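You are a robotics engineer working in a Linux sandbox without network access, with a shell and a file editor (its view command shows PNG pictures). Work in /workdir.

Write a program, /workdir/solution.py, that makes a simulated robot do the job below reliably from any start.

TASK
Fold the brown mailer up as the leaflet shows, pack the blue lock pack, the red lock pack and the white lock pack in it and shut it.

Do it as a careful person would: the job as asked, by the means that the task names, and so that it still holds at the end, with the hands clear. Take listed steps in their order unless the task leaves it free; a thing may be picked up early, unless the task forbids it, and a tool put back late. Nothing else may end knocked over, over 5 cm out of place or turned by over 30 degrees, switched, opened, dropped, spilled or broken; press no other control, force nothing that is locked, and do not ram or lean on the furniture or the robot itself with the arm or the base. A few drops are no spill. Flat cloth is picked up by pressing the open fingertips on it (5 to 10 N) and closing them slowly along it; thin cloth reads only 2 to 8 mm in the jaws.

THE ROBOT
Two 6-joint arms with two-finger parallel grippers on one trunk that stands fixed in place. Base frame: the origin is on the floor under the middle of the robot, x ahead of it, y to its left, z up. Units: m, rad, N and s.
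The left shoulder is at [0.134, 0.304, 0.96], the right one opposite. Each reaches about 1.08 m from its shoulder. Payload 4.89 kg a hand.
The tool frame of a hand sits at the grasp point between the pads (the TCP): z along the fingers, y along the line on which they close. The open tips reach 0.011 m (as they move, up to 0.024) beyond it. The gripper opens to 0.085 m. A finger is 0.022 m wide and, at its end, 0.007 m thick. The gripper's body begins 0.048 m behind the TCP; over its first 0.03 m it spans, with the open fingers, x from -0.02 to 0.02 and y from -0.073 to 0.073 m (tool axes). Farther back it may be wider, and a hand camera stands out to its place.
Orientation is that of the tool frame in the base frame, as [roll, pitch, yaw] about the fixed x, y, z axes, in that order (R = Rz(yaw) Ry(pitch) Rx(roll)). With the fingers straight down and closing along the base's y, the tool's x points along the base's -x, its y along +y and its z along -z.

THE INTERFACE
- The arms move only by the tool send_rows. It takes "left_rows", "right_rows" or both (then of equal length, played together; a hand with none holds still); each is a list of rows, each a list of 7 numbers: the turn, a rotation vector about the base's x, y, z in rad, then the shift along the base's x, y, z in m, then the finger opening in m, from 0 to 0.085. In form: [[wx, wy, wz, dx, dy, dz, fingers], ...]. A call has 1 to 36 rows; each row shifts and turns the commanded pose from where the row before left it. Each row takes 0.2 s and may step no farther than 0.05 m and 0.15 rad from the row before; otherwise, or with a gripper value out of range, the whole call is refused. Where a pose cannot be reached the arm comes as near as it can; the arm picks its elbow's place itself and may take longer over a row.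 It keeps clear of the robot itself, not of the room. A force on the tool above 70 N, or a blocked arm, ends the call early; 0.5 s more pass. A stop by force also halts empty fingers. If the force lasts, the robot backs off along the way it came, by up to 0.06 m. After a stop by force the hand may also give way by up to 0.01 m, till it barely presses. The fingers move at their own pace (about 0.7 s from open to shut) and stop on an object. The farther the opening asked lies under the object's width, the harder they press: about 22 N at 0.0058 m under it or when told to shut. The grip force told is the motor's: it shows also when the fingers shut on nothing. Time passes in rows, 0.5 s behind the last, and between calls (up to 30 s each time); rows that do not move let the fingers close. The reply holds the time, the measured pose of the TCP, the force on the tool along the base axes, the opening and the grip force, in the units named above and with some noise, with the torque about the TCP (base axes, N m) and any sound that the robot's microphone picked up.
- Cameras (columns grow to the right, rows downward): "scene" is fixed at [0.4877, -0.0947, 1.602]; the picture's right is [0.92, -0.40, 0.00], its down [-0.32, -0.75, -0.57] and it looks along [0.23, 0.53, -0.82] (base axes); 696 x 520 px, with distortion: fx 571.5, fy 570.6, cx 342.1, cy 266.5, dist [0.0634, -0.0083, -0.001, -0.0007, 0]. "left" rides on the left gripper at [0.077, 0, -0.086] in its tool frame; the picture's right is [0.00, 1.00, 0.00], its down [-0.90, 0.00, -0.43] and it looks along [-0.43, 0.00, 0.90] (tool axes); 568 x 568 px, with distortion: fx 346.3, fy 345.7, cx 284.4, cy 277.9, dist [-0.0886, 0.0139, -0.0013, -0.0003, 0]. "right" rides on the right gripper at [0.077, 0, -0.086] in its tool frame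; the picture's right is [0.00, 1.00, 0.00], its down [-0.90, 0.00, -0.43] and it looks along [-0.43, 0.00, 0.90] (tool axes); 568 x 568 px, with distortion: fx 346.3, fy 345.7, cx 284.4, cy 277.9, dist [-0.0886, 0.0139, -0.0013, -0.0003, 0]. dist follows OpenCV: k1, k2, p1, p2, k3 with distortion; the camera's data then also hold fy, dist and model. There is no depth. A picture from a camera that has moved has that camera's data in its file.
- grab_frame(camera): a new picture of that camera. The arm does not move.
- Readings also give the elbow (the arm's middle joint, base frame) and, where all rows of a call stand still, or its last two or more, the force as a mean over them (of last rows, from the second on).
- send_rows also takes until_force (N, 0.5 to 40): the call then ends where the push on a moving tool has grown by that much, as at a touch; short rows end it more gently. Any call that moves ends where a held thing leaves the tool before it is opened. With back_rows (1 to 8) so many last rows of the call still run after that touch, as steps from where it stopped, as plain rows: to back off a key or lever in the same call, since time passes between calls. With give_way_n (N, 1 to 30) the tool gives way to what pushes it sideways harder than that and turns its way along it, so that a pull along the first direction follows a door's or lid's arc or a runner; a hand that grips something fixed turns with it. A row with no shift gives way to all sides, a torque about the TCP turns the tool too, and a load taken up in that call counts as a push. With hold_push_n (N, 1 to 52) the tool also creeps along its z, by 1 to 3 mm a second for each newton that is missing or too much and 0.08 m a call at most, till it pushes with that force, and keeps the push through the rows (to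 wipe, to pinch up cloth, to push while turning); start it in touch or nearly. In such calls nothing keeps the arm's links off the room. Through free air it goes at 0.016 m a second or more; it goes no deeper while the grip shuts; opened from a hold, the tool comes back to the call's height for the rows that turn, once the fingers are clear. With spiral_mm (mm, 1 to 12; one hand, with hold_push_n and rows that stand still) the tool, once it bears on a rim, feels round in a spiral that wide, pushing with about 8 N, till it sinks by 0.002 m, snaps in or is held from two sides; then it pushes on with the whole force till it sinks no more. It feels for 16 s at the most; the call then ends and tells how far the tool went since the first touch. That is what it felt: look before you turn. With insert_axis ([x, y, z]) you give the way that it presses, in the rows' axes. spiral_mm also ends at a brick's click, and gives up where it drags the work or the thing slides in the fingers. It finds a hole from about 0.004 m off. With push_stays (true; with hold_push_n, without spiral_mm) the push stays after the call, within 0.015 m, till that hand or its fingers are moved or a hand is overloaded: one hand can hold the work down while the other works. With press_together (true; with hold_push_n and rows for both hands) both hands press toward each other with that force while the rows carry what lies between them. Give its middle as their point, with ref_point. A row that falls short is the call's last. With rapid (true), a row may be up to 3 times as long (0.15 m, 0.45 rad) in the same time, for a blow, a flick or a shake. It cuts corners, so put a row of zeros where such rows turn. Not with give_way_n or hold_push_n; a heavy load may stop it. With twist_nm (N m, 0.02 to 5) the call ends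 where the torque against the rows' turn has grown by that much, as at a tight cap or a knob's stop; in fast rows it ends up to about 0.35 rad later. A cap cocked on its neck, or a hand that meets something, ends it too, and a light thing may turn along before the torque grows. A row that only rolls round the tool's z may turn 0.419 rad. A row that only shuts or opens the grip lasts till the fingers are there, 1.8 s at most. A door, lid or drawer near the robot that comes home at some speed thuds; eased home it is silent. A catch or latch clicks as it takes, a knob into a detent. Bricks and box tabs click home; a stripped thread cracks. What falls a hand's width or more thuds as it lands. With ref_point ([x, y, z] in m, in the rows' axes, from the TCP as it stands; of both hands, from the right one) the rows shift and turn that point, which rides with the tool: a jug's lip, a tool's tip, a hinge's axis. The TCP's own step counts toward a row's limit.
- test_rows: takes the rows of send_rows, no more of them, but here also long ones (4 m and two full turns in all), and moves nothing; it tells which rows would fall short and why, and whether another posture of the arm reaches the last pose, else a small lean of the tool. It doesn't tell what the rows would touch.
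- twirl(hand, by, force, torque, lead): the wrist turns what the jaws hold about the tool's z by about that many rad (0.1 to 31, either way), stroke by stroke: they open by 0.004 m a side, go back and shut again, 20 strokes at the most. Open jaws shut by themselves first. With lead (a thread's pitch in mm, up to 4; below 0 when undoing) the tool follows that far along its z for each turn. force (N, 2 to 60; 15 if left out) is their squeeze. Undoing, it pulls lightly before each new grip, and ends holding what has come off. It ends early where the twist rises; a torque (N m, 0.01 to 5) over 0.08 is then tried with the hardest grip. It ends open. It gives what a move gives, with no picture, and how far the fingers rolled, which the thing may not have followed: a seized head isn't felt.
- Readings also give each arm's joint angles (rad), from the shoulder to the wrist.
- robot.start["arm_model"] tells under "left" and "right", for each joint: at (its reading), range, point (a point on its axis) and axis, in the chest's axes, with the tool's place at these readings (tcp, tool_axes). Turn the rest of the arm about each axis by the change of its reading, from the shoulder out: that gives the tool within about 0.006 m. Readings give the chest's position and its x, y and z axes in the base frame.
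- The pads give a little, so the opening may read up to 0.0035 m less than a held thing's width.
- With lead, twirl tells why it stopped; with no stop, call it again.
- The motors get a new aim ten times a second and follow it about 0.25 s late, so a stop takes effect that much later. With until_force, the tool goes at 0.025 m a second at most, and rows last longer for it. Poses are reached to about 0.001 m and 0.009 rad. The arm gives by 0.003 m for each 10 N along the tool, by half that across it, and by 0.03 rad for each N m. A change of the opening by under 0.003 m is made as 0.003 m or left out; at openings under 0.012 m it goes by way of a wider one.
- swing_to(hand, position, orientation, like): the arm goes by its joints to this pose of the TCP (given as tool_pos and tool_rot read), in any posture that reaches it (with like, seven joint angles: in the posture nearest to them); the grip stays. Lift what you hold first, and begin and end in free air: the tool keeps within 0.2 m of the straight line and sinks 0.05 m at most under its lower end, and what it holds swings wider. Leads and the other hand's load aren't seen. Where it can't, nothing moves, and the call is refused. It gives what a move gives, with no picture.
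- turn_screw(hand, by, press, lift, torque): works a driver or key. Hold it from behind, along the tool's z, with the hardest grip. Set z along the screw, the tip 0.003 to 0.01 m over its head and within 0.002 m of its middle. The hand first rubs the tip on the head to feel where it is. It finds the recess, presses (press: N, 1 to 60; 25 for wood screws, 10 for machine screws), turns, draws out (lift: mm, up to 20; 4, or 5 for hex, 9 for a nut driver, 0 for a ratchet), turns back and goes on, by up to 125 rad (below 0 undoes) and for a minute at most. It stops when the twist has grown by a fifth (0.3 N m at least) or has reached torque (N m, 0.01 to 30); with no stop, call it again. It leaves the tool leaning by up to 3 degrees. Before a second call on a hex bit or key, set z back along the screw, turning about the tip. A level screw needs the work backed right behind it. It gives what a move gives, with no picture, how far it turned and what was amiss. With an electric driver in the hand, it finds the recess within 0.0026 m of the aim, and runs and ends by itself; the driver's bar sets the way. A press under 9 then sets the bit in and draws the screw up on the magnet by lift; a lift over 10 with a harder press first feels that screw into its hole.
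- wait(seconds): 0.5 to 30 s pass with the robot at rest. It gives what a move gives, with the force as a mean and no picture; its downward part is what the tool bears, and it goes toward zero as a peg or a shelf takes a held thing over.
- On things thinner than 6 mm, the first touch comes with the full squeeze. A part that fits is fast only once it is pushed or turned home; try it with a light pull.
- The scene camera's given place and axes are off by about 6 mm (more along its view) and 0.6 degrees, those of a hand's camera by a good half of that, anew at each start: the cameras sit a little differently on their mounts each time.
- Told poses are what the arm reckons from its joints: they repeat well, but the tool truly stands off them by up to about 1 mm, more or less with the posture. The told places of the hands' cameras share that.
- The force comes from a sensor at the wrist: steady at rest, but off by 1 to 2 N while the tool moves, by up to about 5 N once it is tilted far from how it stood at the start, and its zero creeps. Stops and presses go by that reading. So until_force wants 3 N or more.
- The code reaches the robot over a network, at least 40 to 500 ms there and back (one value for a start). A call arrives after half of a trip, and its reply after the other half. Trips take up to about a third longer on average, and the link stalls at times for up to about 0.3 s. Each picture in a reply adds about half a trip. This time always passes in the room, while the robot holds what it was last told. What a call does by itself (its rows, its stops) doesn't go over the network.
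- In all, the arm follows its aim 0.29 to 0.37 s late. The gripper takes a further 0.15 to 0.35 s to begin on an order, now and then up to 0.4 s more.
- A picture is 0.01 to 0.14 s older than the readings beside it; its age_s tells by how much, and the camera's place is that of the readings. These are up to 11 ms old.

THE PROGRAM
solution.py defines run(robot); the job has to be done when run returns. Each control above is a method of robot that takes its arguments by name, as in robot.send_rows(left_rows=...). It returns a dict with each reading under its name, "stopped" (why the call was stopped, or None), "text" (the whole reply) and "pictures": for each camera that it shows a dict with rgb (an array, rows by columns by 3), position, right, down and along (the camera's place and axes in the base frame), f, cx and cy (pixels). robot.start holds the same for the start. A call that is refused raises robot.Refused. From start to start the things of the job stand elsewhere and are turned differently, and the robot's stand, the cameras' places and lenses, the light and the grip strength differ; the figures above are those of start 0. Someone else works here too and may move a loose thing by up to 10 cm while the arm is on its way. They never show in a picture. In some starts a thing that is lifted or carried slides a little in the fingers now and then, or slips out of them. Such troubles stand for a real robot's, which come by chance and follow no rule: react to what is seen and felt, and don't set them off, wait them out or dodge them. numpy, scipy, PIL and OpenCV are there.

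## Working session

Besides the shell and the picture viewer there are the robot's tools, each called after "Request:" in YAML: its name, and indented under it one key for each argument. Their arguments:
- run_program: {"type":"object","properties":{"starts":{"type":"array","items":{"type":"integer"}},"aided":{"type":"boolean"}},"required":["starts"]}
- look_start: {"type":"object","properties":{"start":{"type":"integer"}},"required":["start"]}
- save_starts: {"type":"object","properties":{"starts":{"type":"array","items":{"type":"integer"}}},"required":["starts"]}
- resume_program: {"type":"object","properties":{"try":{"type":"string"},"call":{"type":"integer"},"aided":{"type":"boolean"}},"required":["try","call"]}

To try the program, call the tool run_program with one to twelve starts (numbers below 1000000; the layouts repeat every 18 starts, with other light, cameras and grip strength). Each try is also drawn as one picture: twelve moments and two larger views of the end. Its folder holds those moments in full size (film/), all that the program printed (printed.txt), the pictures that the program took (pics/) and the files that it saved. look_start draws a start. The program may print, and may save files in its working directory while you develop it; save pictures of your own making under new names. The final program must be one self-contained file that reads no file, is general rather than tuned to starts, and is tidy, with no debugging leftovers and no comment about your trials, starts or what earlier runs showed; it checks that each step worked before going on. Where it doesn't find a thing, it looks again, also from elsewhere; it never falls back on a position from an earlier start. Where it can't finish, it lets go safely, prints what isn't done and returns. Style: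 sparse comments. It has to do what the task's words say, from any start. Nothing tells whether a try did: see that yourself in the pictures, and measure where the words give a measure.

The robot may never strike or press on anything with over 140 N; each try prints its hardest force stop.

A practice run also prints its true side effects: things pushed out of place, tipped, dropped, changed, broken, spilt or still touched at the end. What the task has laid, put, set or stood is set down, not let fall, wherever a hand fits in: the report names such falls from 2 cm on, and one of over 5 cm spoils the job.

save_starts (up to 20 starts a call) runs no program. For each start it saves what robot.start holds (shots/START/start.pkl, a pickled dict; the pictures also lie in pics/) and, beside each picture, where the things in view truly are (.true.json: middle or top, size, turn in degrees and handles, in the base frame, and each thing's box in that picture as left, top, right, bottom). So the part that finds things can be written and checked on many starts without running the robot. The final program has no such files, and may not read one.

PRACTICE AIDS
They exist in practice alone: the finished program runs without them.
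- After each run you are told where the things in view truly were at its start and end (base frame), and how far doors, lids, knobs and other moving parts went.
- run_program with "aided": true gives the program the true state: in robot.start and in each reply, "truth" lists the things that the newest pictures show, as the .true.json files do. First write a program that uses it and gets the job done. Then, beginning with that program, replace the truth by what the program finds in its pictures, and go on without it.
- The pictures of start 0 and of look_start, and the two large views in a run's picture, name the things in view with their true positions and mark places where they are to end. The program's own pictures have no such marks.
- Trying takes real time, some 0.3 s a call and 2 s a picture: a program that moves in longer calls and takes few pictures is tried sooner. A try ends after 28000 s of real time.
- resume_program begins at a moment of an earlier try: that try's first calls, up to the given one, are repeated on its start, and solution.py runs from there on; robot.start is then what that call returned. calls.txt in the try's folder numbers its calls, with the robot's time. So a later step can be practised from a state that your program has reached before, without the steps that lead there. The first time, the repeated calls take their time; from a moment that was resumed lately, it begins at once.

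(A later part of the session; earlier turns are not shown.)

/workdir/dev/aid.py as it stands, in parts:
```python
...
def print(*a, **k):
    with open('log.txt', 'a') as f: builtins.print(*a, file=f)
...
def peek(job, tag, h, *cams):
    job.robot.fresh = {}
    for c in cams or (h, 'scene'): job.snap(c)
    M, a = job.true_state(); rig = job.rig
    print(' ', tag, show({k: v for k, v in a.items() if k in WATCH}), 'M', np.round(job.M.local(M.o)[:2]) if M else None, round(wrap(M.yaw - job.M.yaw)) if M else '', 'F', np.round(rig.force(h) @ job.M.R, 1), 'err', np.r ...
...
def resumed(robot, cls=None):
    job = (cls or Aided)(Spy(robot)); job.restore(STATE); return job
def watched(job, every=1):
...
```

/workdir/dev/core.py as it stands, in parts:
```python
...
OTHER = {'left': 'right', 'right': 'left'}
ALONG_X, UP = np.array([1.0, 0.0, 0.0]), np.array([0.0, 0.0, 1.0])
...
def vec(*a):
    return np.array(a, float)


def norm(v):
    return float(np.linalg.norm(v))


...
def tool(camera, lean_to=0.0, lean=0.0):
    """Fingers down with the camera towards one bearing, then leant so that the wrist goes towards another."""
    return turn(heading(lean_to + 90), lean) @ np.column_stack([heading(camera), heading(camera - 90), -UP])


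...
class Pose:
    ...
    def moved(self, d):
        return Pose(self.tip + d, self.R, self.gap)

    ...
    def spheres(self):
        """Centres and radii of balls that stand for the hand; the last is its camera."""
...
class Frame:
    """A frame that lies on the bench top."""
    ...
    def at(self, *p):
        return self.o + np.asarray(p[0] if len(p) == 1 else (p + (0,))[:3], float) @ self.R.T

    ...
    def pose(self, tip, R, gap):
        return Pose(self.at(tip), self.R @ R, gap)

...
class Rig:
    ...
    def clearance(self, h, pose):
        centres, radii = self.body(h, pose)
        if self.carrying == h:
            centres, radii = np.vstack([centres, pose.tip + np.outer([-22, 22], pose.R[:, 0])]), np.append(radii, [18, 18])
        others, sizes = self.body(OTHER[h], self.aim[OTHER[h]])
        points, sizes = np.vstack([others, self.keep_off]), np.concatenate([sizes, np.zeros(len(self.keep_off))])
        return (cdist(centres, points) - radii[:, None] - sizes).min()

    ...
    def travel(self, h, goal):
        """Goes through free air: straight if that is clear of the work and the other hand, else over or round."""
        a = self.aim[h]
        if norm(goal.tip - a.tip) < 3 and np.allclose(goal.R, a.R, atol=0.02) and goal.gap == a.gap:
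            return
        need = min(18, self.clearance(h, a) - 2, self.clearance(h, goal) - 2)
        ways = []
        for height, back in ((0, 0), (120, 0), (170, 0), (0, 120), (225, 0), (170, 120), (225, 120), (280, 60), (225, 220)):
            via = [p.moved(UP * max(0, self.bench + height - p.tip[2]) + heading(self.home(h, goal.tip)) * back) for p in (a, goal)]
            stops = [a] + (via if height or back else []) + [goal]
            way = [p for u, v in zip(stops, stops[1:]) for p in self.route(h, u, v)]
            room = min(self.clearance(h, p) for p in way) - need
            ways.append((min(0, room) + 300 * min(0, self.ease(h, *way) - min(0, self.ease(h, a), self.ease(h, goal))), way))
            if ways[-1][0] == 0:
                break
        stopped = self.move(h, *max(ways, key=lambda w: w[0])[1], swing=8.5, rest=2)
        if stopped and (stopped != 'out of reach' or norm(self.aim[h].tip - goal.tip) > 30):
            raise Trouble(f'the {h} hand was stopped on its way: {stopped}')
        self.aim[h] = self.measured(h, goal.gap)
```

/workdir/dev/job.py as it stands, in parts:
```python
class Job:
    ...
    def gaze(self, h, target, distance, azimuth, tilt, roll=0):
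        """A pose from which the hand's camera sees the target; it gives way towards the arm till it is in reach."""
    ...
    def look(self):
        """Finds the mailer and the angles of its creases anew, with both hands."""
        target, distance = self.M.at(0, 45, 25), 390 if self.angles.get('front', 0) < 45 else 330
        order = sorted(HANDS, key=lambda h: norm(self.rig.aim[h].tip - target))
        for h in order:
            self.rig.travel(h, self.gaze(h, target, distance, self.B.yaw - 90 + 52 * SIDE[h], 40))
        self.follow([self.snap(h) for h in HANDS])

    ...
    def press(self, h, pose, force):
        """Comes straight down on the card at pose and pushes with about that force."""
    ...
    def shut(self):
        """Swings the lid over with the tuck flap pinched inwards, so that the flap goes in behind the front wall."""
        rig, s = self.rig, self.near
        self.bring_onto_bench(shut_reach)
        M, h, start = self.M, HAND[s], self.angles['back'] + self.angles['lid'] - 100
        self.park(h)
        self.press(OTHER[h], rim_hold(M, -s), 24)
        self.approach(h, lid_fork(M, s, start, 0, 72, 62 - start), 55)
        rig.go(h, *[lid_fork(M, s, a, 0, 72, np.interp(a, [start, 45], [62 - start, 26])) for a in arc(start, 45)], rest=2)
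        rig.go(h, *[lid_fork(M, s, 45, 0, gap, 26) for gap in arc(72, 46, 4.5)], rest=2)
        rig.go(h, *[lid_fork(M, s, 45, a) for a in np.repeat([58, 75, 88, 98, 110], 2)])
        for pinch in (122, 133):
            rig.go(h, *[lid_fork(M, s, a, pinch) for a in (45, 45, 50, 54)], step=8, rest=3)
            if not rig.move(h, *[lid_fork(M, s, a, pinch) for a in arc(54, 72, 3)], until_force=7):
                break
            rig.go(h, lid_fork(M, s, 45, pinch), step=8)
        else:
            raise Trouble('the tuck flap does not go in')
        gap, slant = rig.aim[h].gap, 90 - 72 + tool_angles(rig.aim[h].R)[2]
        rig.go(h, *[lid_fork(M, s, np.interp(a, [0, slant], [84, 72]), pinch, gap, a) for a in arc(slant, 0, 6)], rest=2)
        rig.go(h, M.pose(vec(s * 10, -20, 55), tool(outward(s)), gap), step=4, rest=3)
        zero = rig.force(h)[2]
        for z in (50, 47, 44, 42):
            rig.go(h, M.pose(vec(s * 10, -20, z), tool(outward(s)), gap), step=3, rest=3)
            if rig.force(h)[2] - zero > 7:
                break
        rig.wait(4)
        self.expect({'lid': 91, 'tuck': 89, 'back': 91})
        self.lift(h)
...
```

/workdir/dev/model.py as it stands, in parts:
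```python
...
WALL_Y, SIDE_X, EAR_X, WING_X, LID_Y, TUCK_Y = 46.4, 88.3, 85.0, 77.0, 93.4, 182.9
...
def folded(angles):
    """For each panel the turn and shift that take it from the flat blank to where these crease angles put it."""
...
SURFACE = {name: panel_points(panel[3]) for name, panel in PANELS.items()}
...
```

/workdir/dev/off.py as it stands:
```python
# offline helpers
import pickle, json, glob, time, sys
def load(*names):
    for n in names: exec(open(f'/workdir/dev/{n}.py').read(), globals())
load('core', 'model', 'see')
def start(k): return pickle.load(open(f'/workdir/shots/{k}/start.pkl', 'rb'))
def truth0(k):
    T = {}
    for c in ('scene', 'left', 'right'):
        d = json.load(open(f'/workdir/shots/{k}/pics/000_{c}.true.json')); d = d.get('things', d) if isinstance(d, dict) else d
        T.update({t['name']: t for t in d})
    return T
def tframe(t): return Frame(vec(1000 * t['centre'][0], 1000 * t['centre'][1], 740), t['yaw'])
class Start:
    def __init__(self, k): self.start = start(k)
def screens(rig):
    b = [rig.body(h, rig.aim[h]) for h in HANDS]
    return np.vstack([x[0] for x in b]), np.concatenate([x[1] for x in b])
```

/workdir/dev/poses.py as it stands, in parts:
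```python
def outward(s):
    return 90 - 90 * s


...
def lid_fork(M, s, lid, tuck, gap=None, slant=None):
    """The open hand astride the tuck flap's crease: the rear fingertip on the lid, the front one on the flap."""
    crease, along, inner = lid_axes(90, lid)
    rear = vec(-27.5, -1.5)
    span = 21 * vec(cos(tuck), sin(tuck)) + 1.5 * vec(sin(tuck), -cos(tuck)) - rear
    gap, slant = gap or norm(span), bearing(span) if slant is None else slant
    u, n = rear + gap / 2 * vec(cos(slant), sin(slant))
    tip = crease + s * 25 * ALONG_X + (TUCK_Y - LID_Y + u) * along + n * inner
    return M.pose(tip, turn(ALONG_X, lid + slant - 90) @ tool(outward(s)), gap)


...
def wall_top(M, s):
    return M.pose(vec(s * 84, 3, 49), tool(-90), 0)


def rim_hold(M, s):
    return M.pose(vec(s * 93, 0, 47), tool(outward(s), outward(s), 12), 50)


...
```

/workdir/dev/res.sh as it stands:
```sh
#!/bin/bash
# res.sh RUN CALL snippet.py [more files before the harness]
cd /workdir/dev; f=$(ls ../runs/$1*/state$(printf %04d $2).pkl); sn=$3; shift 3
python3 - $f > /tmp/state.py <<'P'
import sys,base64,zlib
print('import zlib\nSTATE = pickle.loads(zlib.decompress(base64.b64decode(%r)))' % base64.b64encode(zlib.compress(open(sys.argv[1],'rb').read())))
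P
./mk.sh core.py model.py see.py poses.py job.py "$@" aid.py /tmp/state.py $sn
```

View /tmp/a.png

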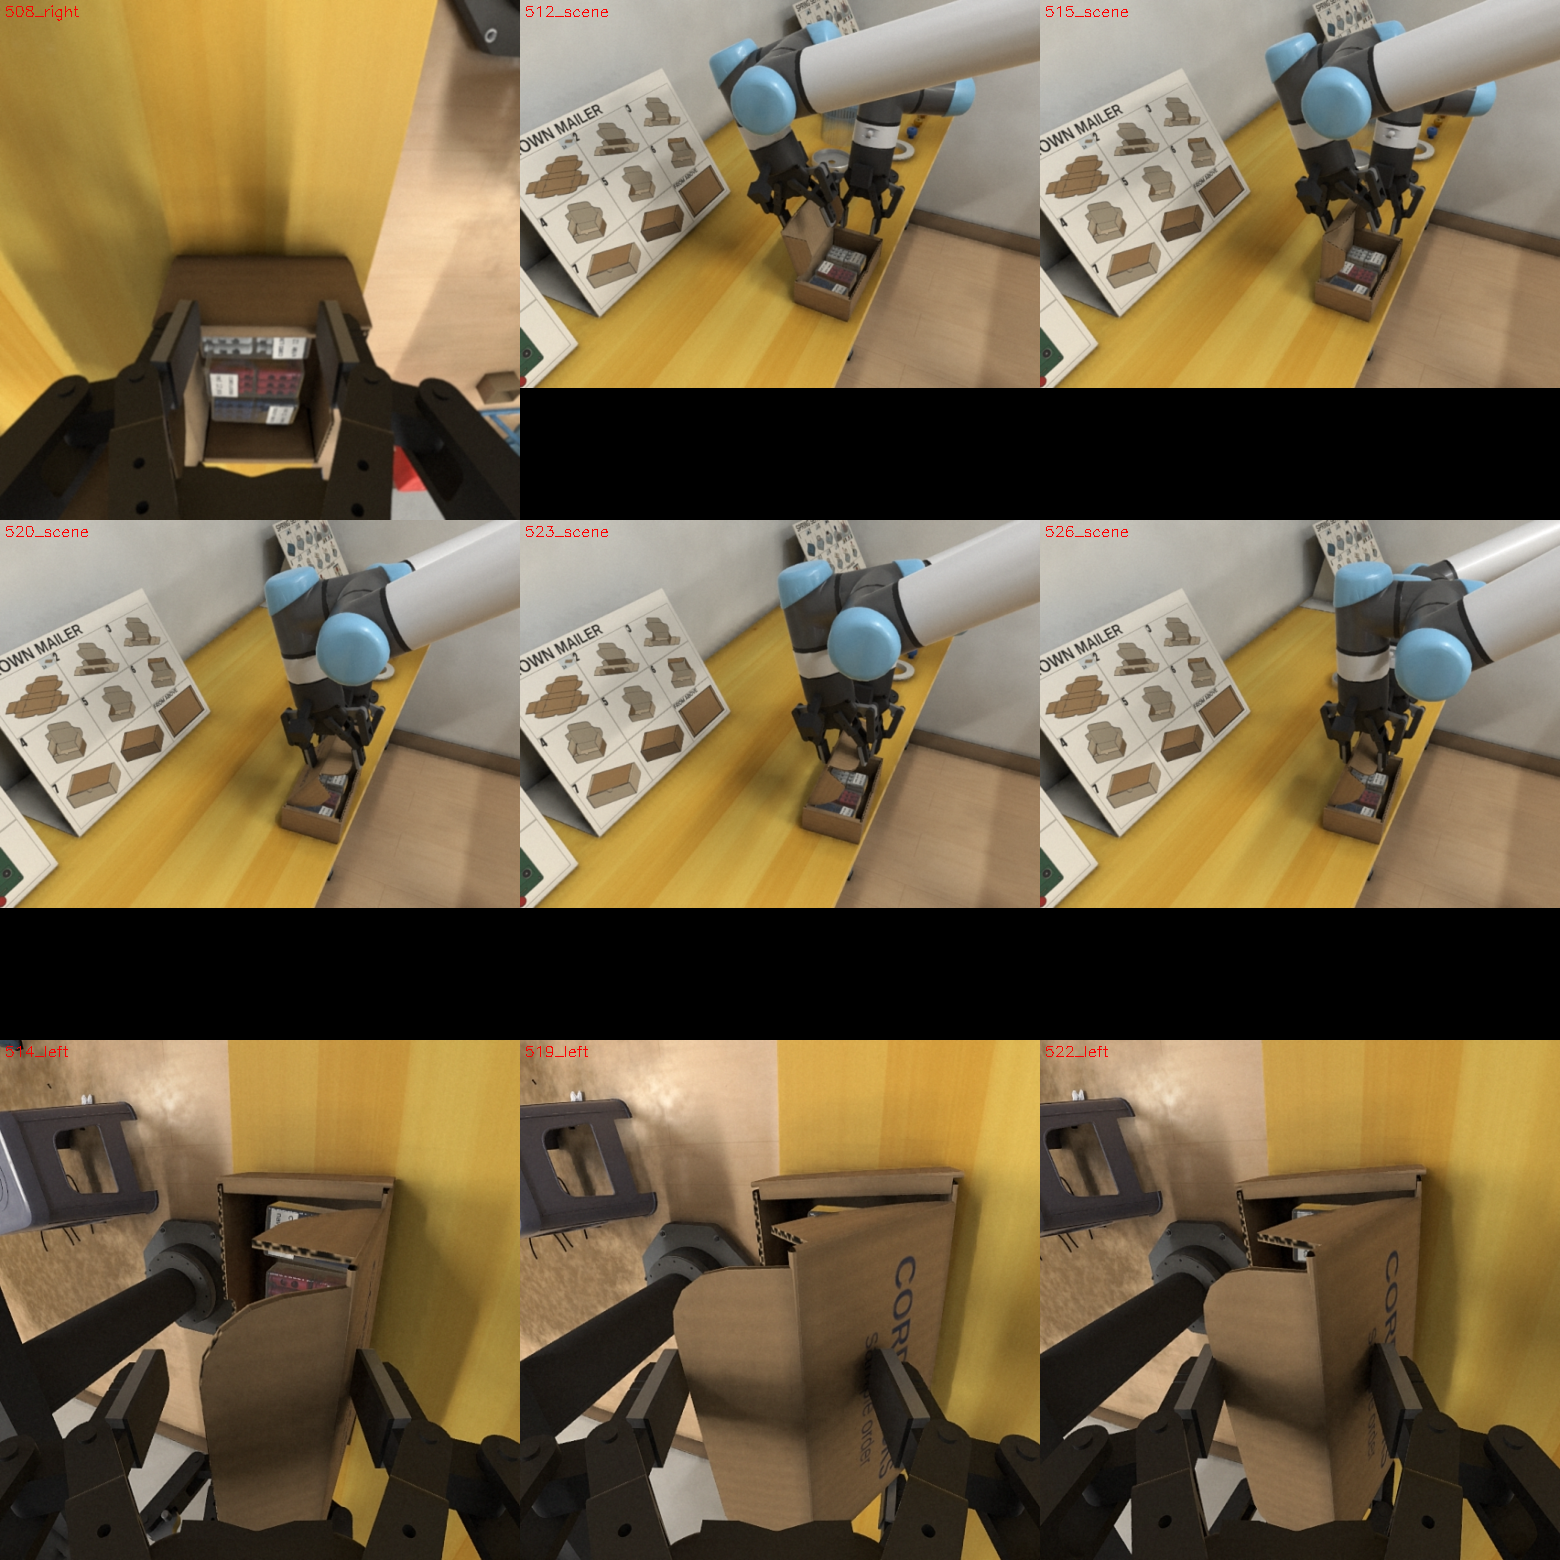

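```bash
cd /workdir/runs/039_start43; python3 - <<'E'
import json,numpy as np
for n in ('514_left','519_left','522_left','525_left','528_left','531_left'):
    d=json.load(open(f'pics/{n}.json')); print(n,np.round(d['position'],4),np.round(d['right'],3),np.round(d['along'],3))
E
ls pics | grep true | head -3; cat printed.txt | head -5
```

```text
514_left [0.6878 0.4537 0.958 ] [ 0.918 -0.01  -0.398] [-0.364 -0.423 -0.83 ]
519_left [0.6413 0.4528 0.9429] [ 0.947 -0.012 -0.321] [-0.295 -0.427 -0.855]
522_left [0.6568 0.4549 0.9495] [ 0.958 -0.016 -0.288] [-0.266 -0.435 -0.86 ]
525_left [0.639  0.4551 0.9491] [ 0.995 -0.008 -0.098] [-0.091 -0.435 -0.896]
528_left [0.6264 0.4558 0.9476] [0.999 0.    0.04 ] [ 0.037 -0.435 -0.9  ]
531_left [0.5973 0.4558 0.9361] [ 0.966 -0.001  0.258] [ 0.231 -0.441 -0.868]
Traceback (most recent call last):
```

```bash
cd /workdir/dev; python3 - <<'E'
import re
def sub(f,a,b,n=1):
    s=open(f).read(); assert s.count(a)>=1,(f,a); open(f,'w').write(s.replace(a,b))
sub('poses.py',"tip = crease + s * 25 * ALONG_X + (TUCK_Y","tip = crease - s * 8 * ALONG_X + (TUCK_Y")
sub('poses.py',"tool(outward(s), outward(s), 12), 50)","tool(outward(s), outward(s), 12), 68)")
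sub('job.py',"self.press(OTHER[h], rim_hold(M, -s), 24)","self.press(OTHER[h], rim_hold(M, -s), 36)")
sub('job.py',"M.pose(vec(s * 10, -20,","M.pose(vec(0, -20,")
sub('core.py',"""        need = min(18, self.clearance(h, a) - 2, self.clearance(h, goal) - 2)
        ways = []
""","""        ends, ways = [(p.tip, self.clearance(h, p) - 3) for p in (a, goal)], []

        def spare(pose):
            return self.clearance(h, pose) - min(26, *(room + 0.2 * norm(pose.tip - end) for end, room in ends))

""")
sub('core.py',"""            room = min(self.clearance(h, p) for p in way) - need
            ways.append((min(0, room) + 300""","""            ways.append((min(0, *map(spare, way)) + 300""")
E
cat > sub.py <<'E'
def sub(f,a,b):
    f='/workdir/dev/'+f; s=open(f).read(); assert s.count(a)>=1,(f,a); open(f,'w').write(s.replace(a,b))
E
cat > s2.py <<'E'
WATCH = ('lid', 'tuck', 'back')
def run(robot):
    job = resumed(robot)
    go = watched(job)
    try: job.shut()
    except Trouble as t: print(t)
    job.rig.go = go
    job.look()
E
./res.sh 038_start43 441 s2.py
```

```text
(no output)
```

Request:
resume_program:
  try: "038_start43"
  call: 441
  aided: true

```text
start 43: the program ran to its end; ended at 1080 s after 74 calls; force stops 0; side effects: none; picture: runs/040_start43/film.png
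truly, at the start (base frame, m): brown mailer middle [0.708, 0.392, 0.741], turned -118.0 degrees; blue lock pack middle [0.904, 0.606, 0.751], turned -155.0 degrees; brown mailer inside top [0.711, 0.39, 0.743], turned -118.0 degrees; red lock pack middle [0.809, 0.154, 0.751], turned 105.0 degrees; white lock pack middle [0.793, 0.064, 0.751], turned -61.0 degrees; brown mailer front wall middle [0.647, 0.426, 0.741], turned to 0.0 degrees (shut 90.0, open 0.0); black rotor middle [0.667, -0.035, 0.749], turned -78.0 degrees; brown mailer right front ear middle [0.598, 0.333, 0.741], turned to -0.0 degrees (shut 90.0, open 0.0); brown mailer left front ear middle [0.698, 0.517, 0.741], turned to -0.0 degrees (shut 90.0, open 0.0); white baffle ring middle [0.677, -0.17, 0.746], turned -90.0 degrees; brown mailer right outer wall middle [0.654, 0.294, 0.741], turned to -0.0 degrees (shut 90.0, open 0.0); round metal liner middle [0.797, -0.045, 0.748], turned -90.0 degrees; brown mailer left outer wall middle [0.761, 0.491, 0.741], turned to -0.0 degrees (shut 90.0, open 0.0); brown mailer right wall top middle [0.642, 0.27, 0.741], turned to 0.0 degrees (shut 90.0, open 0.0); brown mailer left wall top middle [0.774, 0.514, 0.741], turned to 0.0 degrees (shut 90.0, open 0.0); brown mailer right inner wall middle [0.629, 0.247, 0.741], turned to 0.0 degrees (shut 90.0, open 0.0)
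truly, at the end (base frame, m): brown mailer middle [0.642, 0.355, 0.741], turned -92.0 degrees; blue lock pack middle [0.648, 0.406, 0.754], turned -97.0 degrees; red lock pack middle [0.646, 0.362, 0.754], turned 85.0 degrees; white lock pack middle [0.644, 0.312, 0.754], turned -92.0 degrees; brown mailer lid middle [0.652, 0.354, 0.815], turned to 55.0 degrees (shut 90.0, open 0.0); brown mailer tuck flap middle [0.612, 0.356, 0.86], turned to -43.2 degrees (shut 90.0, open 0.0); brown mailer back wall middle [0.688, 0.353, 0.765], turned to 89.5 degrees (shut 90.0, open 0.0); brown mailer right lid wing middle [0.639, 0.28, 0.802], turned to 97.5 degrees (shut 90.0, open 0.0); brown mailer left lid wing middle [0.645, 0.431, 0.802], turned to 94.2 degrees (shut 90.0, open 0.0); brown mailer right wall top middle [0.638, 0.27, 0.788], turned to 93.9 degrees (shut 90.0, open 0.0); brown mailer left wall top middle [0.645, 0.44, 0.788], turned to 94.5 degrees (shut 90.0, open 0.0); brown mailer right inner wall middle [0.638, 0.274, 0.765], turned to 85.2 degrees (shut 90.0, open 0.0); brown mailer right outer wall middle [0.638, 0.266, 0.765], turned to 89.4 degrees (shut 90.0, open 0.0); brown mailer left outer wall middle [0.645, 0.443, 0.765], turned to 89.4 degrees (shut 90.0, open 0.0); brown mailer front wall middle [0.595, 0.357, 0.765], turned to 89.5 degrees (shut 90.0, open 0.0); leaflet middle [1.051, 0.399, 0.873], turned -90.0 degrees
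truly, parts that move: brown mailer front wall turns from 90 (shut) to 0 (open) degrees: 0 at the start, 0 to 89.5 on the way, 89.5 at the end; brown mailer right front ear turns from 90 (shut) to 0 (open) degrees: -0 at the start, -0 to 89.3 on the way, 89.3 at the end; brown mailer left front ear turns from 90 (shut) to 0 (open) degrees: -0 at the start, -0 to 89.4 on the way, 89.4 at the end; brown mailer right outer wall turns from 90 (shut) to 0 (open) degrees: -0 at the start, -0 to 90.6 on the way, 89.4 at the end; brown mailer left outer wall turns from 90 (shut) to 0 (open) degrees: -0 at the start, -0 to 89.4 on the way, 89.4 at the end; brown mailer right wall top turns from 90 (shut) to 0 (open) degrees: 0 at the start, 0 to 94 on the way, 93.9 at the end; brown mailer left wall top turns from 90 (shut) to 0 (open) degrees: 0 at the start, 0 to 94.5 on the way, 94.5 at the end; brown mailer right inner wall turns from 90 (shut) to 0 (open) degrees: 0 at the start, 0 to 85.3 on the way, 85.2 at the end
```

```bash
cd /workdir/runs/040_start43; cut -c1-200 log.txt
```

```text
  r1 ba=89 li=-21 tu=50 M [0. 0.] 0 F [-0.5  1.   0.9] err [-0.1  0.3  0.1] gap 68.4
  r1 ba=89 li=-21 tu=50 M [0. 0.] 0 F [ 0.2 -1.1 19.1] err [-0.8  1.2 10.8] gap 70.4
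  r1 ba=89 li=-21 tu=50 M [0. 0.] 0 F [ 1.  -2.1 27.2] err [-1.5  1.7 16.3] gap 71.5
  r1 ba=89 li=-21 tu=50 M [0. 0.] 0 F [ 2.6 -2.8 36.1] err [-1.6  1.6 22. ] gap 72.4
  l1 ba=89 li=-21 tu=50 M [0. 0.] 0 F [-1.   1.2  0.2] err [ 0.4 -0.9  0.3] gap 72.4
  l10 ba=92 tu=44 M [-1. -1.] 0 F [-2.1  7.5 -1.6] err [0.3 0.6 0. ] gap 73.3
  l10 ba=92 li=39 tu=-7 M [-1. -1.] 1 F [-1.6  3.1  4.4] err [0.7 0.  1.9] gap 72.8
  l6 ba=91 li=41 tu=-26 M [-1. -0.] 0 F [-0.7 -1.5  8. ] err [ 0.6 -1.   2. ] gap 46.9
  l10 ba=91 li=43 tu=-30 M [-1. -0.] 0 F [-0.1 -1.6  6.2] err [-0.2 -1.7  2.2] gap 37.2
  l10 ba=91 li=47 tu=-39 M [-1. -0.] 0 F [-0.9 -2.8  7.6] err [-0.1 -1.1  2.6] gap 31.7
  l4 ba=91 li=50 tu=-27 M [-1. -0.] 0 F [-0.9  0.4  5.5] err [ 0.3 -0.2  1.7] gap 27.3
  l9 ba=91 li=74 tu=-61 M [-1. -0.] 0 F [-0.3 -3.   7.2] err [ 0.3 -1.3  2.8] gap 27.5
  l9 ba=90 li=81 tu=-85 M [-1. -0.] 0 F [ 1.2 -4.6  9. ] err [ 0.1 -0.9  3. ] gap 27.9
  l1 ba=85 li=89 tu=-84 M [-3.  2.] -1 F [ 8.3 -9.5  4.5] err [ 3.2 -3.8  0.8] gap 27.9
  l1 ba=85 li=92 tu=-86 M [-3.  2.] -1 F [  7.3 -10.    9.8] err [ 3.1 -3.4  2.7] gap 29.3
  l1 ba=86 li=92 tu=-87 M [-3.  3.] -1 F [  6.9 -13.   14.1] err [ 3.1 -3.7  4.4] gap 29.7
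[515 t=1080 r45] shut: B[37. 66.] -2 off(-3,5,-1) tilt=0 li=55 tu=-43
   pack blue [-4.  6. 11.] -1 0
   pack red [ 2. -5. 11.] -1 0
   pack white [-3.  4. 11.] -1 0
```

```bash
cd /workdir/dev; cat > /tmp/t.py <<'E'
exec(open('/workdir/dev/off.py').read()); load('poses')
M=Frame(vec(0,0,0),0)
for lean in (12,18,22,27,32):
    p=M.pose(vec(93,0,48),tool(0,0,lean),70); c,r=p.spheres(); best=np.full(len(c),99.)
    for lid in range(-25,91,5):
        A={'back':90,'lid':lid,'tuck':50,('wing',1):95,('wing',-1):95}; P=folded(A)
        pts=np.vstack([SURFACE[n]@P[n][0].T+P[n][1] for n in ('lid','tuck',('wing',1))])
        best=np.minimum(best,cdist(c,pts).min(1)-r)
    print(lean,best.round()[[0,1,2,3,8,9,10,11,12]])
E
python3 /tmp/t.py; cd ../runs/040_start43; ls pics | grep scene.png | tr '\n' ' '; python3 - <<'E'
import cv2,glob,numpy as np
f=sorted(glob.glob('pics/*scene.png'))
ims=[cv2.resize(cv2.imread(x)[130:400,330:600],None,fx=1.9,fy=1.9,interpolation=cv2.INTER_CUBIC) for x in f[4:7]]
cv2.imwrite('/tmp/a.png',np.hstack(ims))
E
```

```text
12 [ 6.  9.  7. 11.  8. 23. 64. 99. -2.]
18 [ 7. 12. 12. 19. 16. 34. 73. 99.  8.]
22 [ 7. 14. 16. 24. 22. 41. 80. 99. 14.]
27 [ 8. 16. 20. 30. 29. 51. 89. 99. 22.]
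32 [ 9. 18. 24. 36. 36. 59. 98. 99. 31.]
500_scene.png 504_scene.png 507_scene.png 510_scene.png 516_scene.png 519_scene.png 522_scene.png 527_scene.png 530_scene.png 533_scene.png 536_scene.png 540_scene.png 543_scene.png 546_scene.png 549_scene.png 552_scene.png 566_scene.png 
```

View /tmp/a.png

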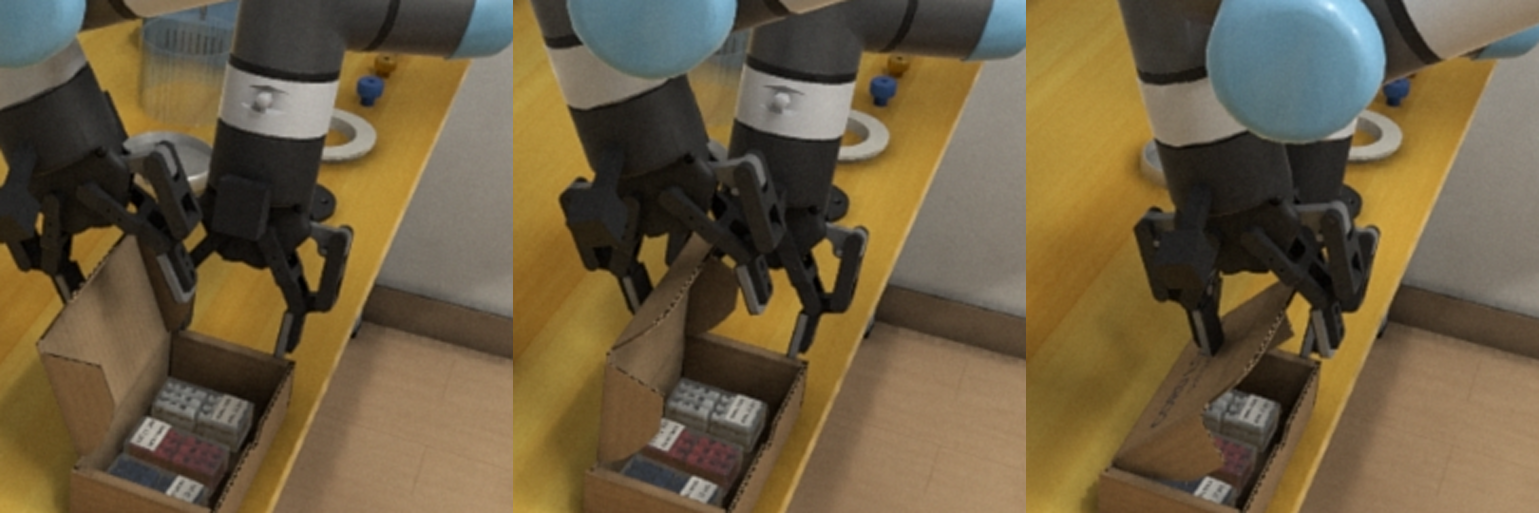

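```bash
cd /workdir/dev; python3 - <<'E'
from sub import sub
sub('poses.py',"M.pose(vec(s * 93, 0, 47), tool(outward(s), outward(s), 12), 68)","M.pose(vec(s * 93, 0, 43), tool(outward(s), outward(s), 25), 66)")
sub('job.py',"rim_hold(M, -s), 36)","rim_hold(M, -s), 32)")
E
./res.sh 038_start43 441 s2.py
```

```text
(no output)
```

Request:
resume_program:
  try: "038_start43"
  call: 441
  aided: true

```text
start 43: the program ran to its end; ended at 1080 s after 79 calls; force stops 0; side effects: none; picture: runs/041_start43/film.png
truly, at the start (base frame, m): brown mailer middle [0.708, 0.392, 0.741], turned -118.0 degrees; blue lock pack middle [0.904, 0.606, 0.751], turned -155.0 degrees; brown mailer inside top [0.711, 0.39, 0.743], turned -118.0 degrees; red lock pack middle [0.809, 0.154, 0.751], turned 105.0 degrees; white lock pack middle [0.793, 0.064, 0.751], turned -61.0 degrees; brown mailer front wall middle [0.647, 0.426, 0.741], turned to 0.0 degrees (shut 90.0, open 0.0); black rotor middle [0.667, -0.035, 0.749], turned -78.0 degrees; brown mailer right front ear middle [0.598, 0.333, 0.741], turned to -0.0 degrees (shut 90.0, open 0.0); brown mailer left front ear middle [0.698, 0.517, 0.741], turned to -0.0 degrees (shut 90.0, open 0.0); white baffle ring middle [0.677, -0.17, 0.746], turned -90.0 degrees; brown mailer right outer wall middle [0.654, 0.294, 0.741], turned to -0.0 degrees (shut 90.0, open 0.0); round metal liner middle [0.797, -0.045, 0.748], turned -90.0 degrees; brown mailer left outer wall middle [0.761, 0.491, 0.741], turned to -0.0 degrees (shut 90.0, open 0.0); brown mailer right wall top middle [0.642, 0.27, 0.741], turned to 0.0 degrees (shut 90.0, open 0.0); brown mailer left wall top middle [0.774, 0.514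, 0.741], turned to 0.0 degrees (shut 90.0, open 0.0); brown mailer right inner wall middle [0.629, 0.247, 0.741], turned to 0.0 degrees (shut 90.0, open 0.0)
truly, at the end (base frame, m): brown mailer inside top [0.644, 0.354, 0.743], turned -90.0 degrees; brown mailer back wall middle [0.686, 0.354, 0.765], turned to 91.1 degrees (shut 90.0, open 0.0); brown mailer lid middle [0.641, 0.354, 0.786], turned to 91.5 degrees (shut 90.0, open 0.0); brown mailer right wall top middle [0.639, 0.269, 0.788], turned to 93.9 degrees (shut 90.0, open 0.0); brown mailer left wall top middle [0.641, 0.44, 0.788], turned to 94.5 degrees (shut 90.0, open 0.0); brown mailer right lid wing middle [0.64, 0.28, 0.77], turned to 97.5 degrees (shut 90.0, open 0.0); brown mailer left lid wing middle [0.641, 0.43, 0.77], turned to 94.3 degrees (shut 90.0, open 0.0); brown mailer right inner wall middle [0.639, 0.273, 0.765], turned to 85.2 degrees (shut 90.0, open 0.0); brown mailer left inner wall middle [0.641, 0.436, 0.765], turned to 84.6 degrees (shut 90.0, open 0.0); brown mailer right outer wall middle [0.639, 0.266, 0.765], turned to 89.4 degrees (shut 90.0, open 0.0); brown mailer left outer wall middle [0.641, 0.443, 0.765], turned to 89.4 degrees (shut 90.0, open 0.0); brown mailer tuck flap middle [0.596, 0.355, 0.764], turned to 87.9 degrees (shut 90.0, open 0.0); brown mailer front wall middle [0.593, 0.355, 0.765], turned to 89.3 degrees (shut 90.0, open 0.0); brown mailer right front ear middle [0.612, 0.27, 0.764], turned to 89.3 degrees (shut 90.0, open 0.0); brown mailer left front ear middle [0.613, 0.44, 0.764], turned to 89.4 degrees (shut 90.0, open 0.0); leaflet middle [1.051, 0.399, 0.873], turned -90.0 degrees
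truly, parts that move: brown mailer front wall turns from 90 (shut) to 0 (open) degrees: 0 at the start, 0 to 89.5 on the way, 89.3 at the end; brown mailer right front ear turns from 90 (shut) to 0 (open) degrees: -0 at the start, -0 to 90 on the way, 89.3 at the end; brown mailer left front ear turns from 90 (shut) to 0 (open) degrees: -0 at the start, -0 to 89.4 on the way, 89.4 at the end; brown mailer right outer wall turns from 90 (shut) to 0 (open) degrees: -0 at the start, -0 to 90.5 on the way, 89.4 at the end; brown mailer left outer wall turns from 90 (shut) to 0 (open) degrees: -0 at the start, -0 to 89.4 on the way, 89.4 at the end; brown mailer right wall top turns from 90 (shut) to 0 (open) degrees: 0 at the start, 0 to 94 on the way, 93.9 at the end; brown mailer left wall top turns from 90 (shut) to 0 (open) degrees: 0 at the start, 0 to 94.5 on the way, 94.5 at the end; brown mailer right inner wall turns from 90 (shut) to 0 (open) degrees: 0 at the start, 0 to 85.2 on the way, 85.2 at the end
```

```bash
cd /workdir/runs/041_start43; cut -c1-200 log.txt
```

```text
  r1 ba=89 li=-21 tu=50 M [0. 0.] 0 F [-0.6  1.   1.1] err [-0.2  0.8  0.4] gap 66.4
  r1 ba=89 li=-21 tu=50 M [0. 0.] 0 F [-0.5 -0.1 17.3] err [-0.7  1.   9.8] gap 68.4
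  r1 ba=89 li=-21 tu=50 M [0. 0.] 0 F [ 0.7 -1.2 26.1] err [-0.8  1.2 15.5] gap 68.9
  r1 ba=89 li=-21 tu=50 M [0. 0.] 0 F [ 1.7 -2.4 33.4] err [-1.   1.4 19.5] gap 70.0
  l1 ba=89 li=-21 tu=50 M [0. 0.] 0 F [-0.8  1.4  0.2] err [-0.1 -0.3  0.4] gap 72.4
  l10 ba=92 li=2 tu=50 M [0. 0.] 0 F [-0.8  2.5 -0.3] err [-0.1  0.2  0.1] gap 72.4
  l10 ba=92 li=40 tu=50 M [0. 0.] 0 F [-1.3  2.9  3.1] err [-0.1  0.3  1.5] gap 72.8
  l6 ba=92 li=41 tu=61 M [0. 0.] 0 F [-1.2  0.6  2.9] err [ 0.  -0.2  0.6] gap 46.9
  l10 ba=92 li=44 tu=83 M [0. 0.] 0 F [-0.6 -0.5  3.5] err [-0.3 -1.5  1.1] gap 36.7
  l10 ba=90 li=45 tu=104 M [0. 0.] 0 F [-0.8 -3.4  5.3] err [-0.5 -0.9  1.6] gap 31.2
  l4 ba=90 li=54 tu=112 M [0. 0.] 0 F [-0.8 -3.6  4.9] err [-0.7 -1.4  1.8] gap 27.9
  l9 ba=91 li=76 tu=100 M [0. 0.] 0 F [-0.4 -2.1  4.1] err [ 0.1  0.1 -0.1] gap 36.7
  l9 ba=90 li=83 tu=95 M [-2.  3.] 1 F [-0.4  0.8  1.3] err [-0.1 -0.5  0.6] gap 26.0
  l1 ba=90 li=86 tu=93 M [-2.  3.] 1 F [0.5 0.4 1.8] err [ 0.9 -0.2  1.5] gap 26.0
  l1 ba=90 li=89 tu=90 M [-2.  3.] 1 F [ 0.1 -0.3  2.2] err [-0.1 -0.6  0.9] gap 26.4
  l1 ba=91 li=91 tu=88 M [-2.  3.] 1 F [-1.1  1.1  3.3] err [-0.2 -0.7  1.1] gap 26.4
  l1 ba=91 li=92 tu=88 M [-2.  3.] 1 F [-2.   0.   7.2] err [ 0.  -0.3  3.4] gap 26.4
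  l1 ba=92 li=92 tu=88 M [-2.  3.] 1 F [-1.5  0.7 10.3] err [ 0.  -0.2  4.6] gap 26.4
[520 t=1080 r45] shut: B[37. 64.] -0 off(-3,3,1) tilt=0 fr=89 ba=91 li=92 tu=88
   pack blue [-3.  3. 11.] 1 0
   pack red [ 2. -4. 11.] 1 0
```

```bash
cd /workdir/dev
cat > s4.py <<'E'
WATCH = ('front', 'back', ('outer', 1), ('top', 1), ('inner', 1), ('front ear', 1), ('back ear', 1))
def run(robot):
    job = resumed(robot); rig, M, h = job.rig, job.M, 'right'
    rig.travel('left', job.gaze('left', M.at(80, 0, 15), 210, M.yaw + 195, 42))
    pose = wall_top(M, 1)
    rig.travel(h, pose.moved(40 * UP))
    for d in (6, 2, -1, -4, -8, -12):
        rig.go(h, pose.moved(d * UP), step=10, rest=3); peek(job, f'd{d}', h, 'left', 'right')
    rig.go(h, pose.moved(30 * UP), step=10, rest=3); peek(job, 'up', h, 'left', 'right')
E
./res.sh 038_start39 250 s4.py
```

```text
(no output)
```

Request:
resume_program:
  try: "038_start39"
  call: 250
  aided: true

```text
start 39: the program ran to its end; ended at 585 s after 23 calls; force stops 0; side effects: none; picture: runs/042_start39/film.png
truly, at the start (base frame, m): brown mailer middle [0.685, 0.381, 0.741], turned -106.0 degrees; blue lock pack middle [0.686, 0.636, 0.751], turned 92.0 degrees; brown mailer inside top [0.689, 0.38, 0.743], turned -106.0 degrees; red lock pack middle [0.858, 0.132, 0.751], turned 82.0 degrees; white lock pack middle [0.734, 0.122, 0.751], turned -166.0 degrees; black rotor middle [0.667, -0.035, 0.749], turned -78.0 degrees; brown mailer front wall middle [0.618, 0.4, 0.741], turned to 0.0 degrees (shut 90.0, open 0.0); brown mailer left front ear middle [0.647, 0.5, 0.741], turned to -0.0 degrees (shut 90.0, open 0.0); brown mailer right front ear middle [0.591, 0.299, 0.741], turned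 to -0.0 degrees (shut 90.0, open 0.0); white baffle ring middle [0.677, -0.17, 0.746], turned -90.0 degrees; brown mailer left outer wall middle [0.715, 0.489, 0.741], turned to -0.0 degrees (shut 90.0, open 0.0); round metal liner middle [0.797, -0.045, 0.748], turned -90.0 degrees; brown mailer right outer wall middle [0.655, 0.273, 0.741], turned to -0.0 degrees (shut 90.0, open 0.0); brown mailer left wall top middle [0.722, 0.514, 0.741], turned to 0.0 degrees (shut 90.0, open 0.0); brown mailer right wall top middle [0.647, 0.247, 0.741], turned to 0.0 degrees (shut 90.0, open 0.0); brown mailer left inner wall middle [0.729, 0.54, 0.741], turned to 0.0 degrees (shut 90.0, open 0.0)
truly, at the end (base frame, m): brown mailer middle [0.586, 0.35, 0.741], turned -90.0 degrees; blue lock pack middle [0.675, 0.725, 0.751], turned 90.0 degrees; brown mailer inside top [0.59, 0.35, 0.743], turned -90.0 degrees; red lock pack middle [0.858, 0.132, 0.751], turned 82.0 degrees; white lock pack middle [0.734, 0.122, 0.751], turned -166.0 degrees; brown mailer right wall top middle [0.587, 0.265, 0.79], turned to 70.5 degrees (shut 90.0, open 0.0); brown mailer right lid wing middle [0.662, 0.257, 0.828], turned to 0.0 degrees (shut 90.0, open 0.0); brown mailer right inner wall middle [0.587, 0.269, 0.768], turned to 106.8 degrees (shut 90.0, open 0.0); brown mailer right outer wall middle [0.587, 0.261, 0.765], turned to 89.6 degrees (shut 90.0, open 0.0); brown mailer right back ear middle [0.617, 0.265, 0.766], turned to 89.3 degrees (shut 90.0, open 0.0); brown mailer right front ear middle [0.558, 0.265, 0.765], turned to 89.3 degrees (shut 90.0, open 0.0); brown mailer lid middle [0.661, 0.35, 0.827], turned to -20.0 degrees (shut 90.0, open 0.0); brown mailer tuck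 flap middle [0.693, 0.35, 0.884], turned to -1.3 degrees (shut 90.0, open 0.0); brown mailer back wall middle [0.636, 0.35, 0.765], turned to 81.4 degrees (shut 90.0, open 0.0); brown mailer front wall middle [0.538, 0.35, 0.765], turned to 85.7 degrees (shut 90.0, open 0.0); brown mailer left lid wing middle [0.661, 0.444, 0.828], turned to 0.0 degrees (shut 90.0, open 0.0)
truly, parts that move: brown mailer front wall turns from 90 (shut) to 0 (open) degrees: 0 at the start, 0 to 157.9 on the way, 85.7 at the end; brown mailer left front ear turns from 90 (shut) to 0 (open) degrees: -0 at the start, -68.7 to 158.5 on the way, 92.2 at the end; brown mailer right front ear turns from 90 (shut) to 0 (open) degrees: -0 at the start, -68.7 to 160.8 on the way, 89.3 at the end; brown mailer left outer wall turns from 90 (shut) to 0 (open) degrees: -0 at the start, -0.1 to 0.1 on the way, 0 at the end; brown mailer right outer wall turns from 90 (shut) to 0 (open) degrees: -0 at the start, -0 to 91 on the way, 89.6 at the end; brown mailer left wall top turns from 90 (shut) to 0 (open) degrees: 0 at the start, 0 to 0 on the way, -0 at the end; brown mailer right wall top turns from 90 (shut) to 0 (open) degrees: 0 at the start, 0 to 85.9 on the way, 70.5 at the end; brown mailer left inner wall turns from 90 (shut) to 0 (open) degrees: 0 at the start, 0 to 0 on the way, -0 at the end
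```

```bash
cd /workdir/runs/042_start39; cut -c1-200 log.txt; ls pics | grep png | tr '\n' ' '
```

```text
  d6 fr=86 ba=81 Rfe=89 Rbe=89 Ro=90 Rt=70 Ri=108 M [0. 0.] 0 F [2.9 0.9 2.4] err [-0.2  0.3  1.5] gap 0.0
  d2 fr=86 ba=81 Rfe=89 Rbe=89 Ro=90 Rt=70 Ri=108 M [0. 0.] 0 F [3.  0.7 3.1] err [-0.4  1.3  1.5] gap 0.0
  d-1 fr=86 ba=81 Rfe=89 Rbe=89 Ro=90 Rt=70 Ri=108 M [0. 0.] 0 F [4.3 1.5 7.5] err [-0.5  1.3  4.2] gap 0.0
  d-4 fr=86 ba=81 Rfe=89 Rbe=89 Ro=90 Rt=71 Ri=107 M [0. 0.] 0 F [ 3.5 -0.5 11.4] err [-0.6  1.3  7.1] gap 0.0
  d-8 fr=86 ba=81 Rfe=89 Rbe=89 Ro=90 Rt=71 Ri=107 M [0. 0.] 0 F [ 4.8 -1.8 18.4] err [-0.8  1.3 11. ] gap 0.0
   [268]  right hand out of reach, approached as far as the arm can: row 1 (row 1: the arm would meet the other arm; short by 0.004 m and 0.0 rad)
  d-12 fr=86 ba=81 Rfe=89 Rbe=89 Ro=90 Rt=71 Ri=106 M [0. 0.] 0 F [ 4.6 -2.  18.5] err [-0.8  1.3 15. ] gap 0.0
  up fr=86 ba=81 Rfe=89 Rbe=89 Ro=90 Rt=70 Ri=107 M [0. 0.] 0 F [ 4.2  1.8 -3.4] err [0.9 0.1 2.4] gap 0.0
293_scene.png 297_left.png 298_right.png 300_left.png 301_right.png 303_left.png 304_right.png 306_left.png 307_right.png 309_left.png 310_right.png 312_left.png 313_right.png 315_left.png 316_right.png 
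```

```bash
cd /workdir/runs/042_start39; python3 - <<'E'
import cv2,glob,numpy as np
ims=[cv2.resize(cv2.imread(f'pics/{x}.png')[130:400,150:420],None,fx=2.6,fy=2.6,interpolation=cv2.INTER_CUBIC) for x in ('297_left','315_right')]
cv2.imwrite('/tmp/a.png',np.hstack(ims))
E
```

```text
[ WARN:0@0.090] global loadsave.cpp:275 findDecoder imread_('pics/315_right.png'): can't open/read file: check file path/integrity
Traceback (most recent call last):
  File "<stdin>", line 2, in <module>
TypeError: 'NoneType' object is not subscriptable
```

View /tmp/a.png

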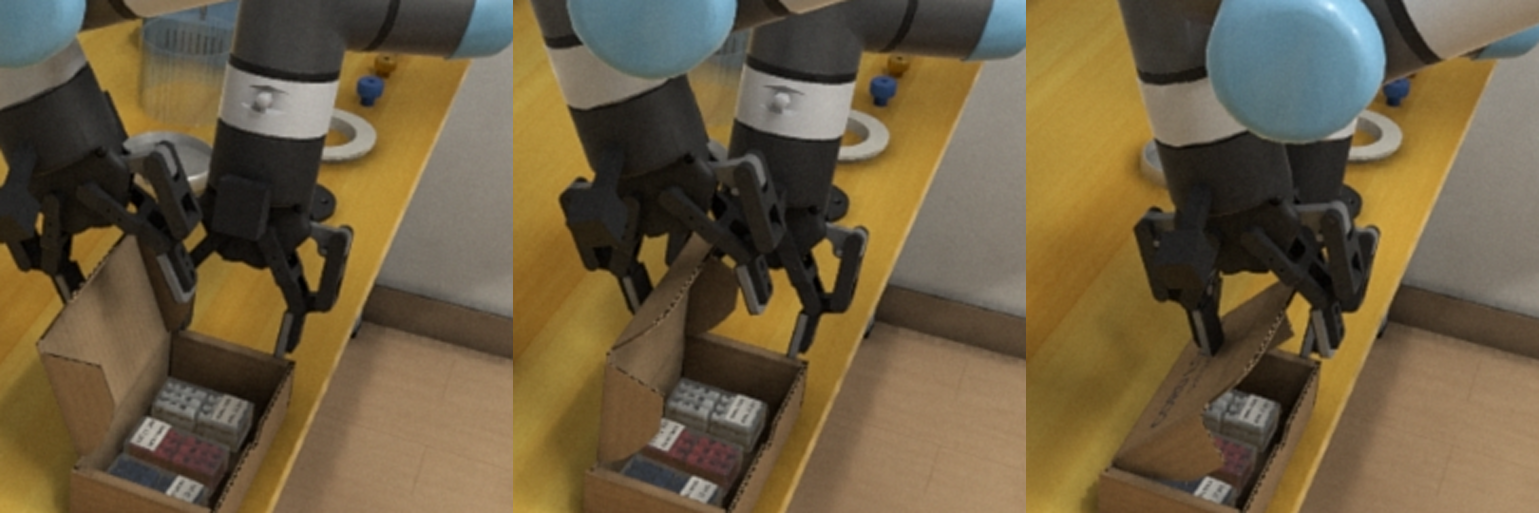

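```bash
cd /workdir/runs/042_start39; python3 - <<'E'
import cv2,glob,numpy as np
ims=[cv2.resize(cv2.imread(f'pics/{x}.png')[130:400,150:420],None,fx=2.6,fy=2.6,interpolation=cv2.INTER_CUBIC) for x in ('315_left','316_right')]
cv2.imwrite('/tmp/a.png',np.hstack(ims))
E
```

```text
(no output)
```

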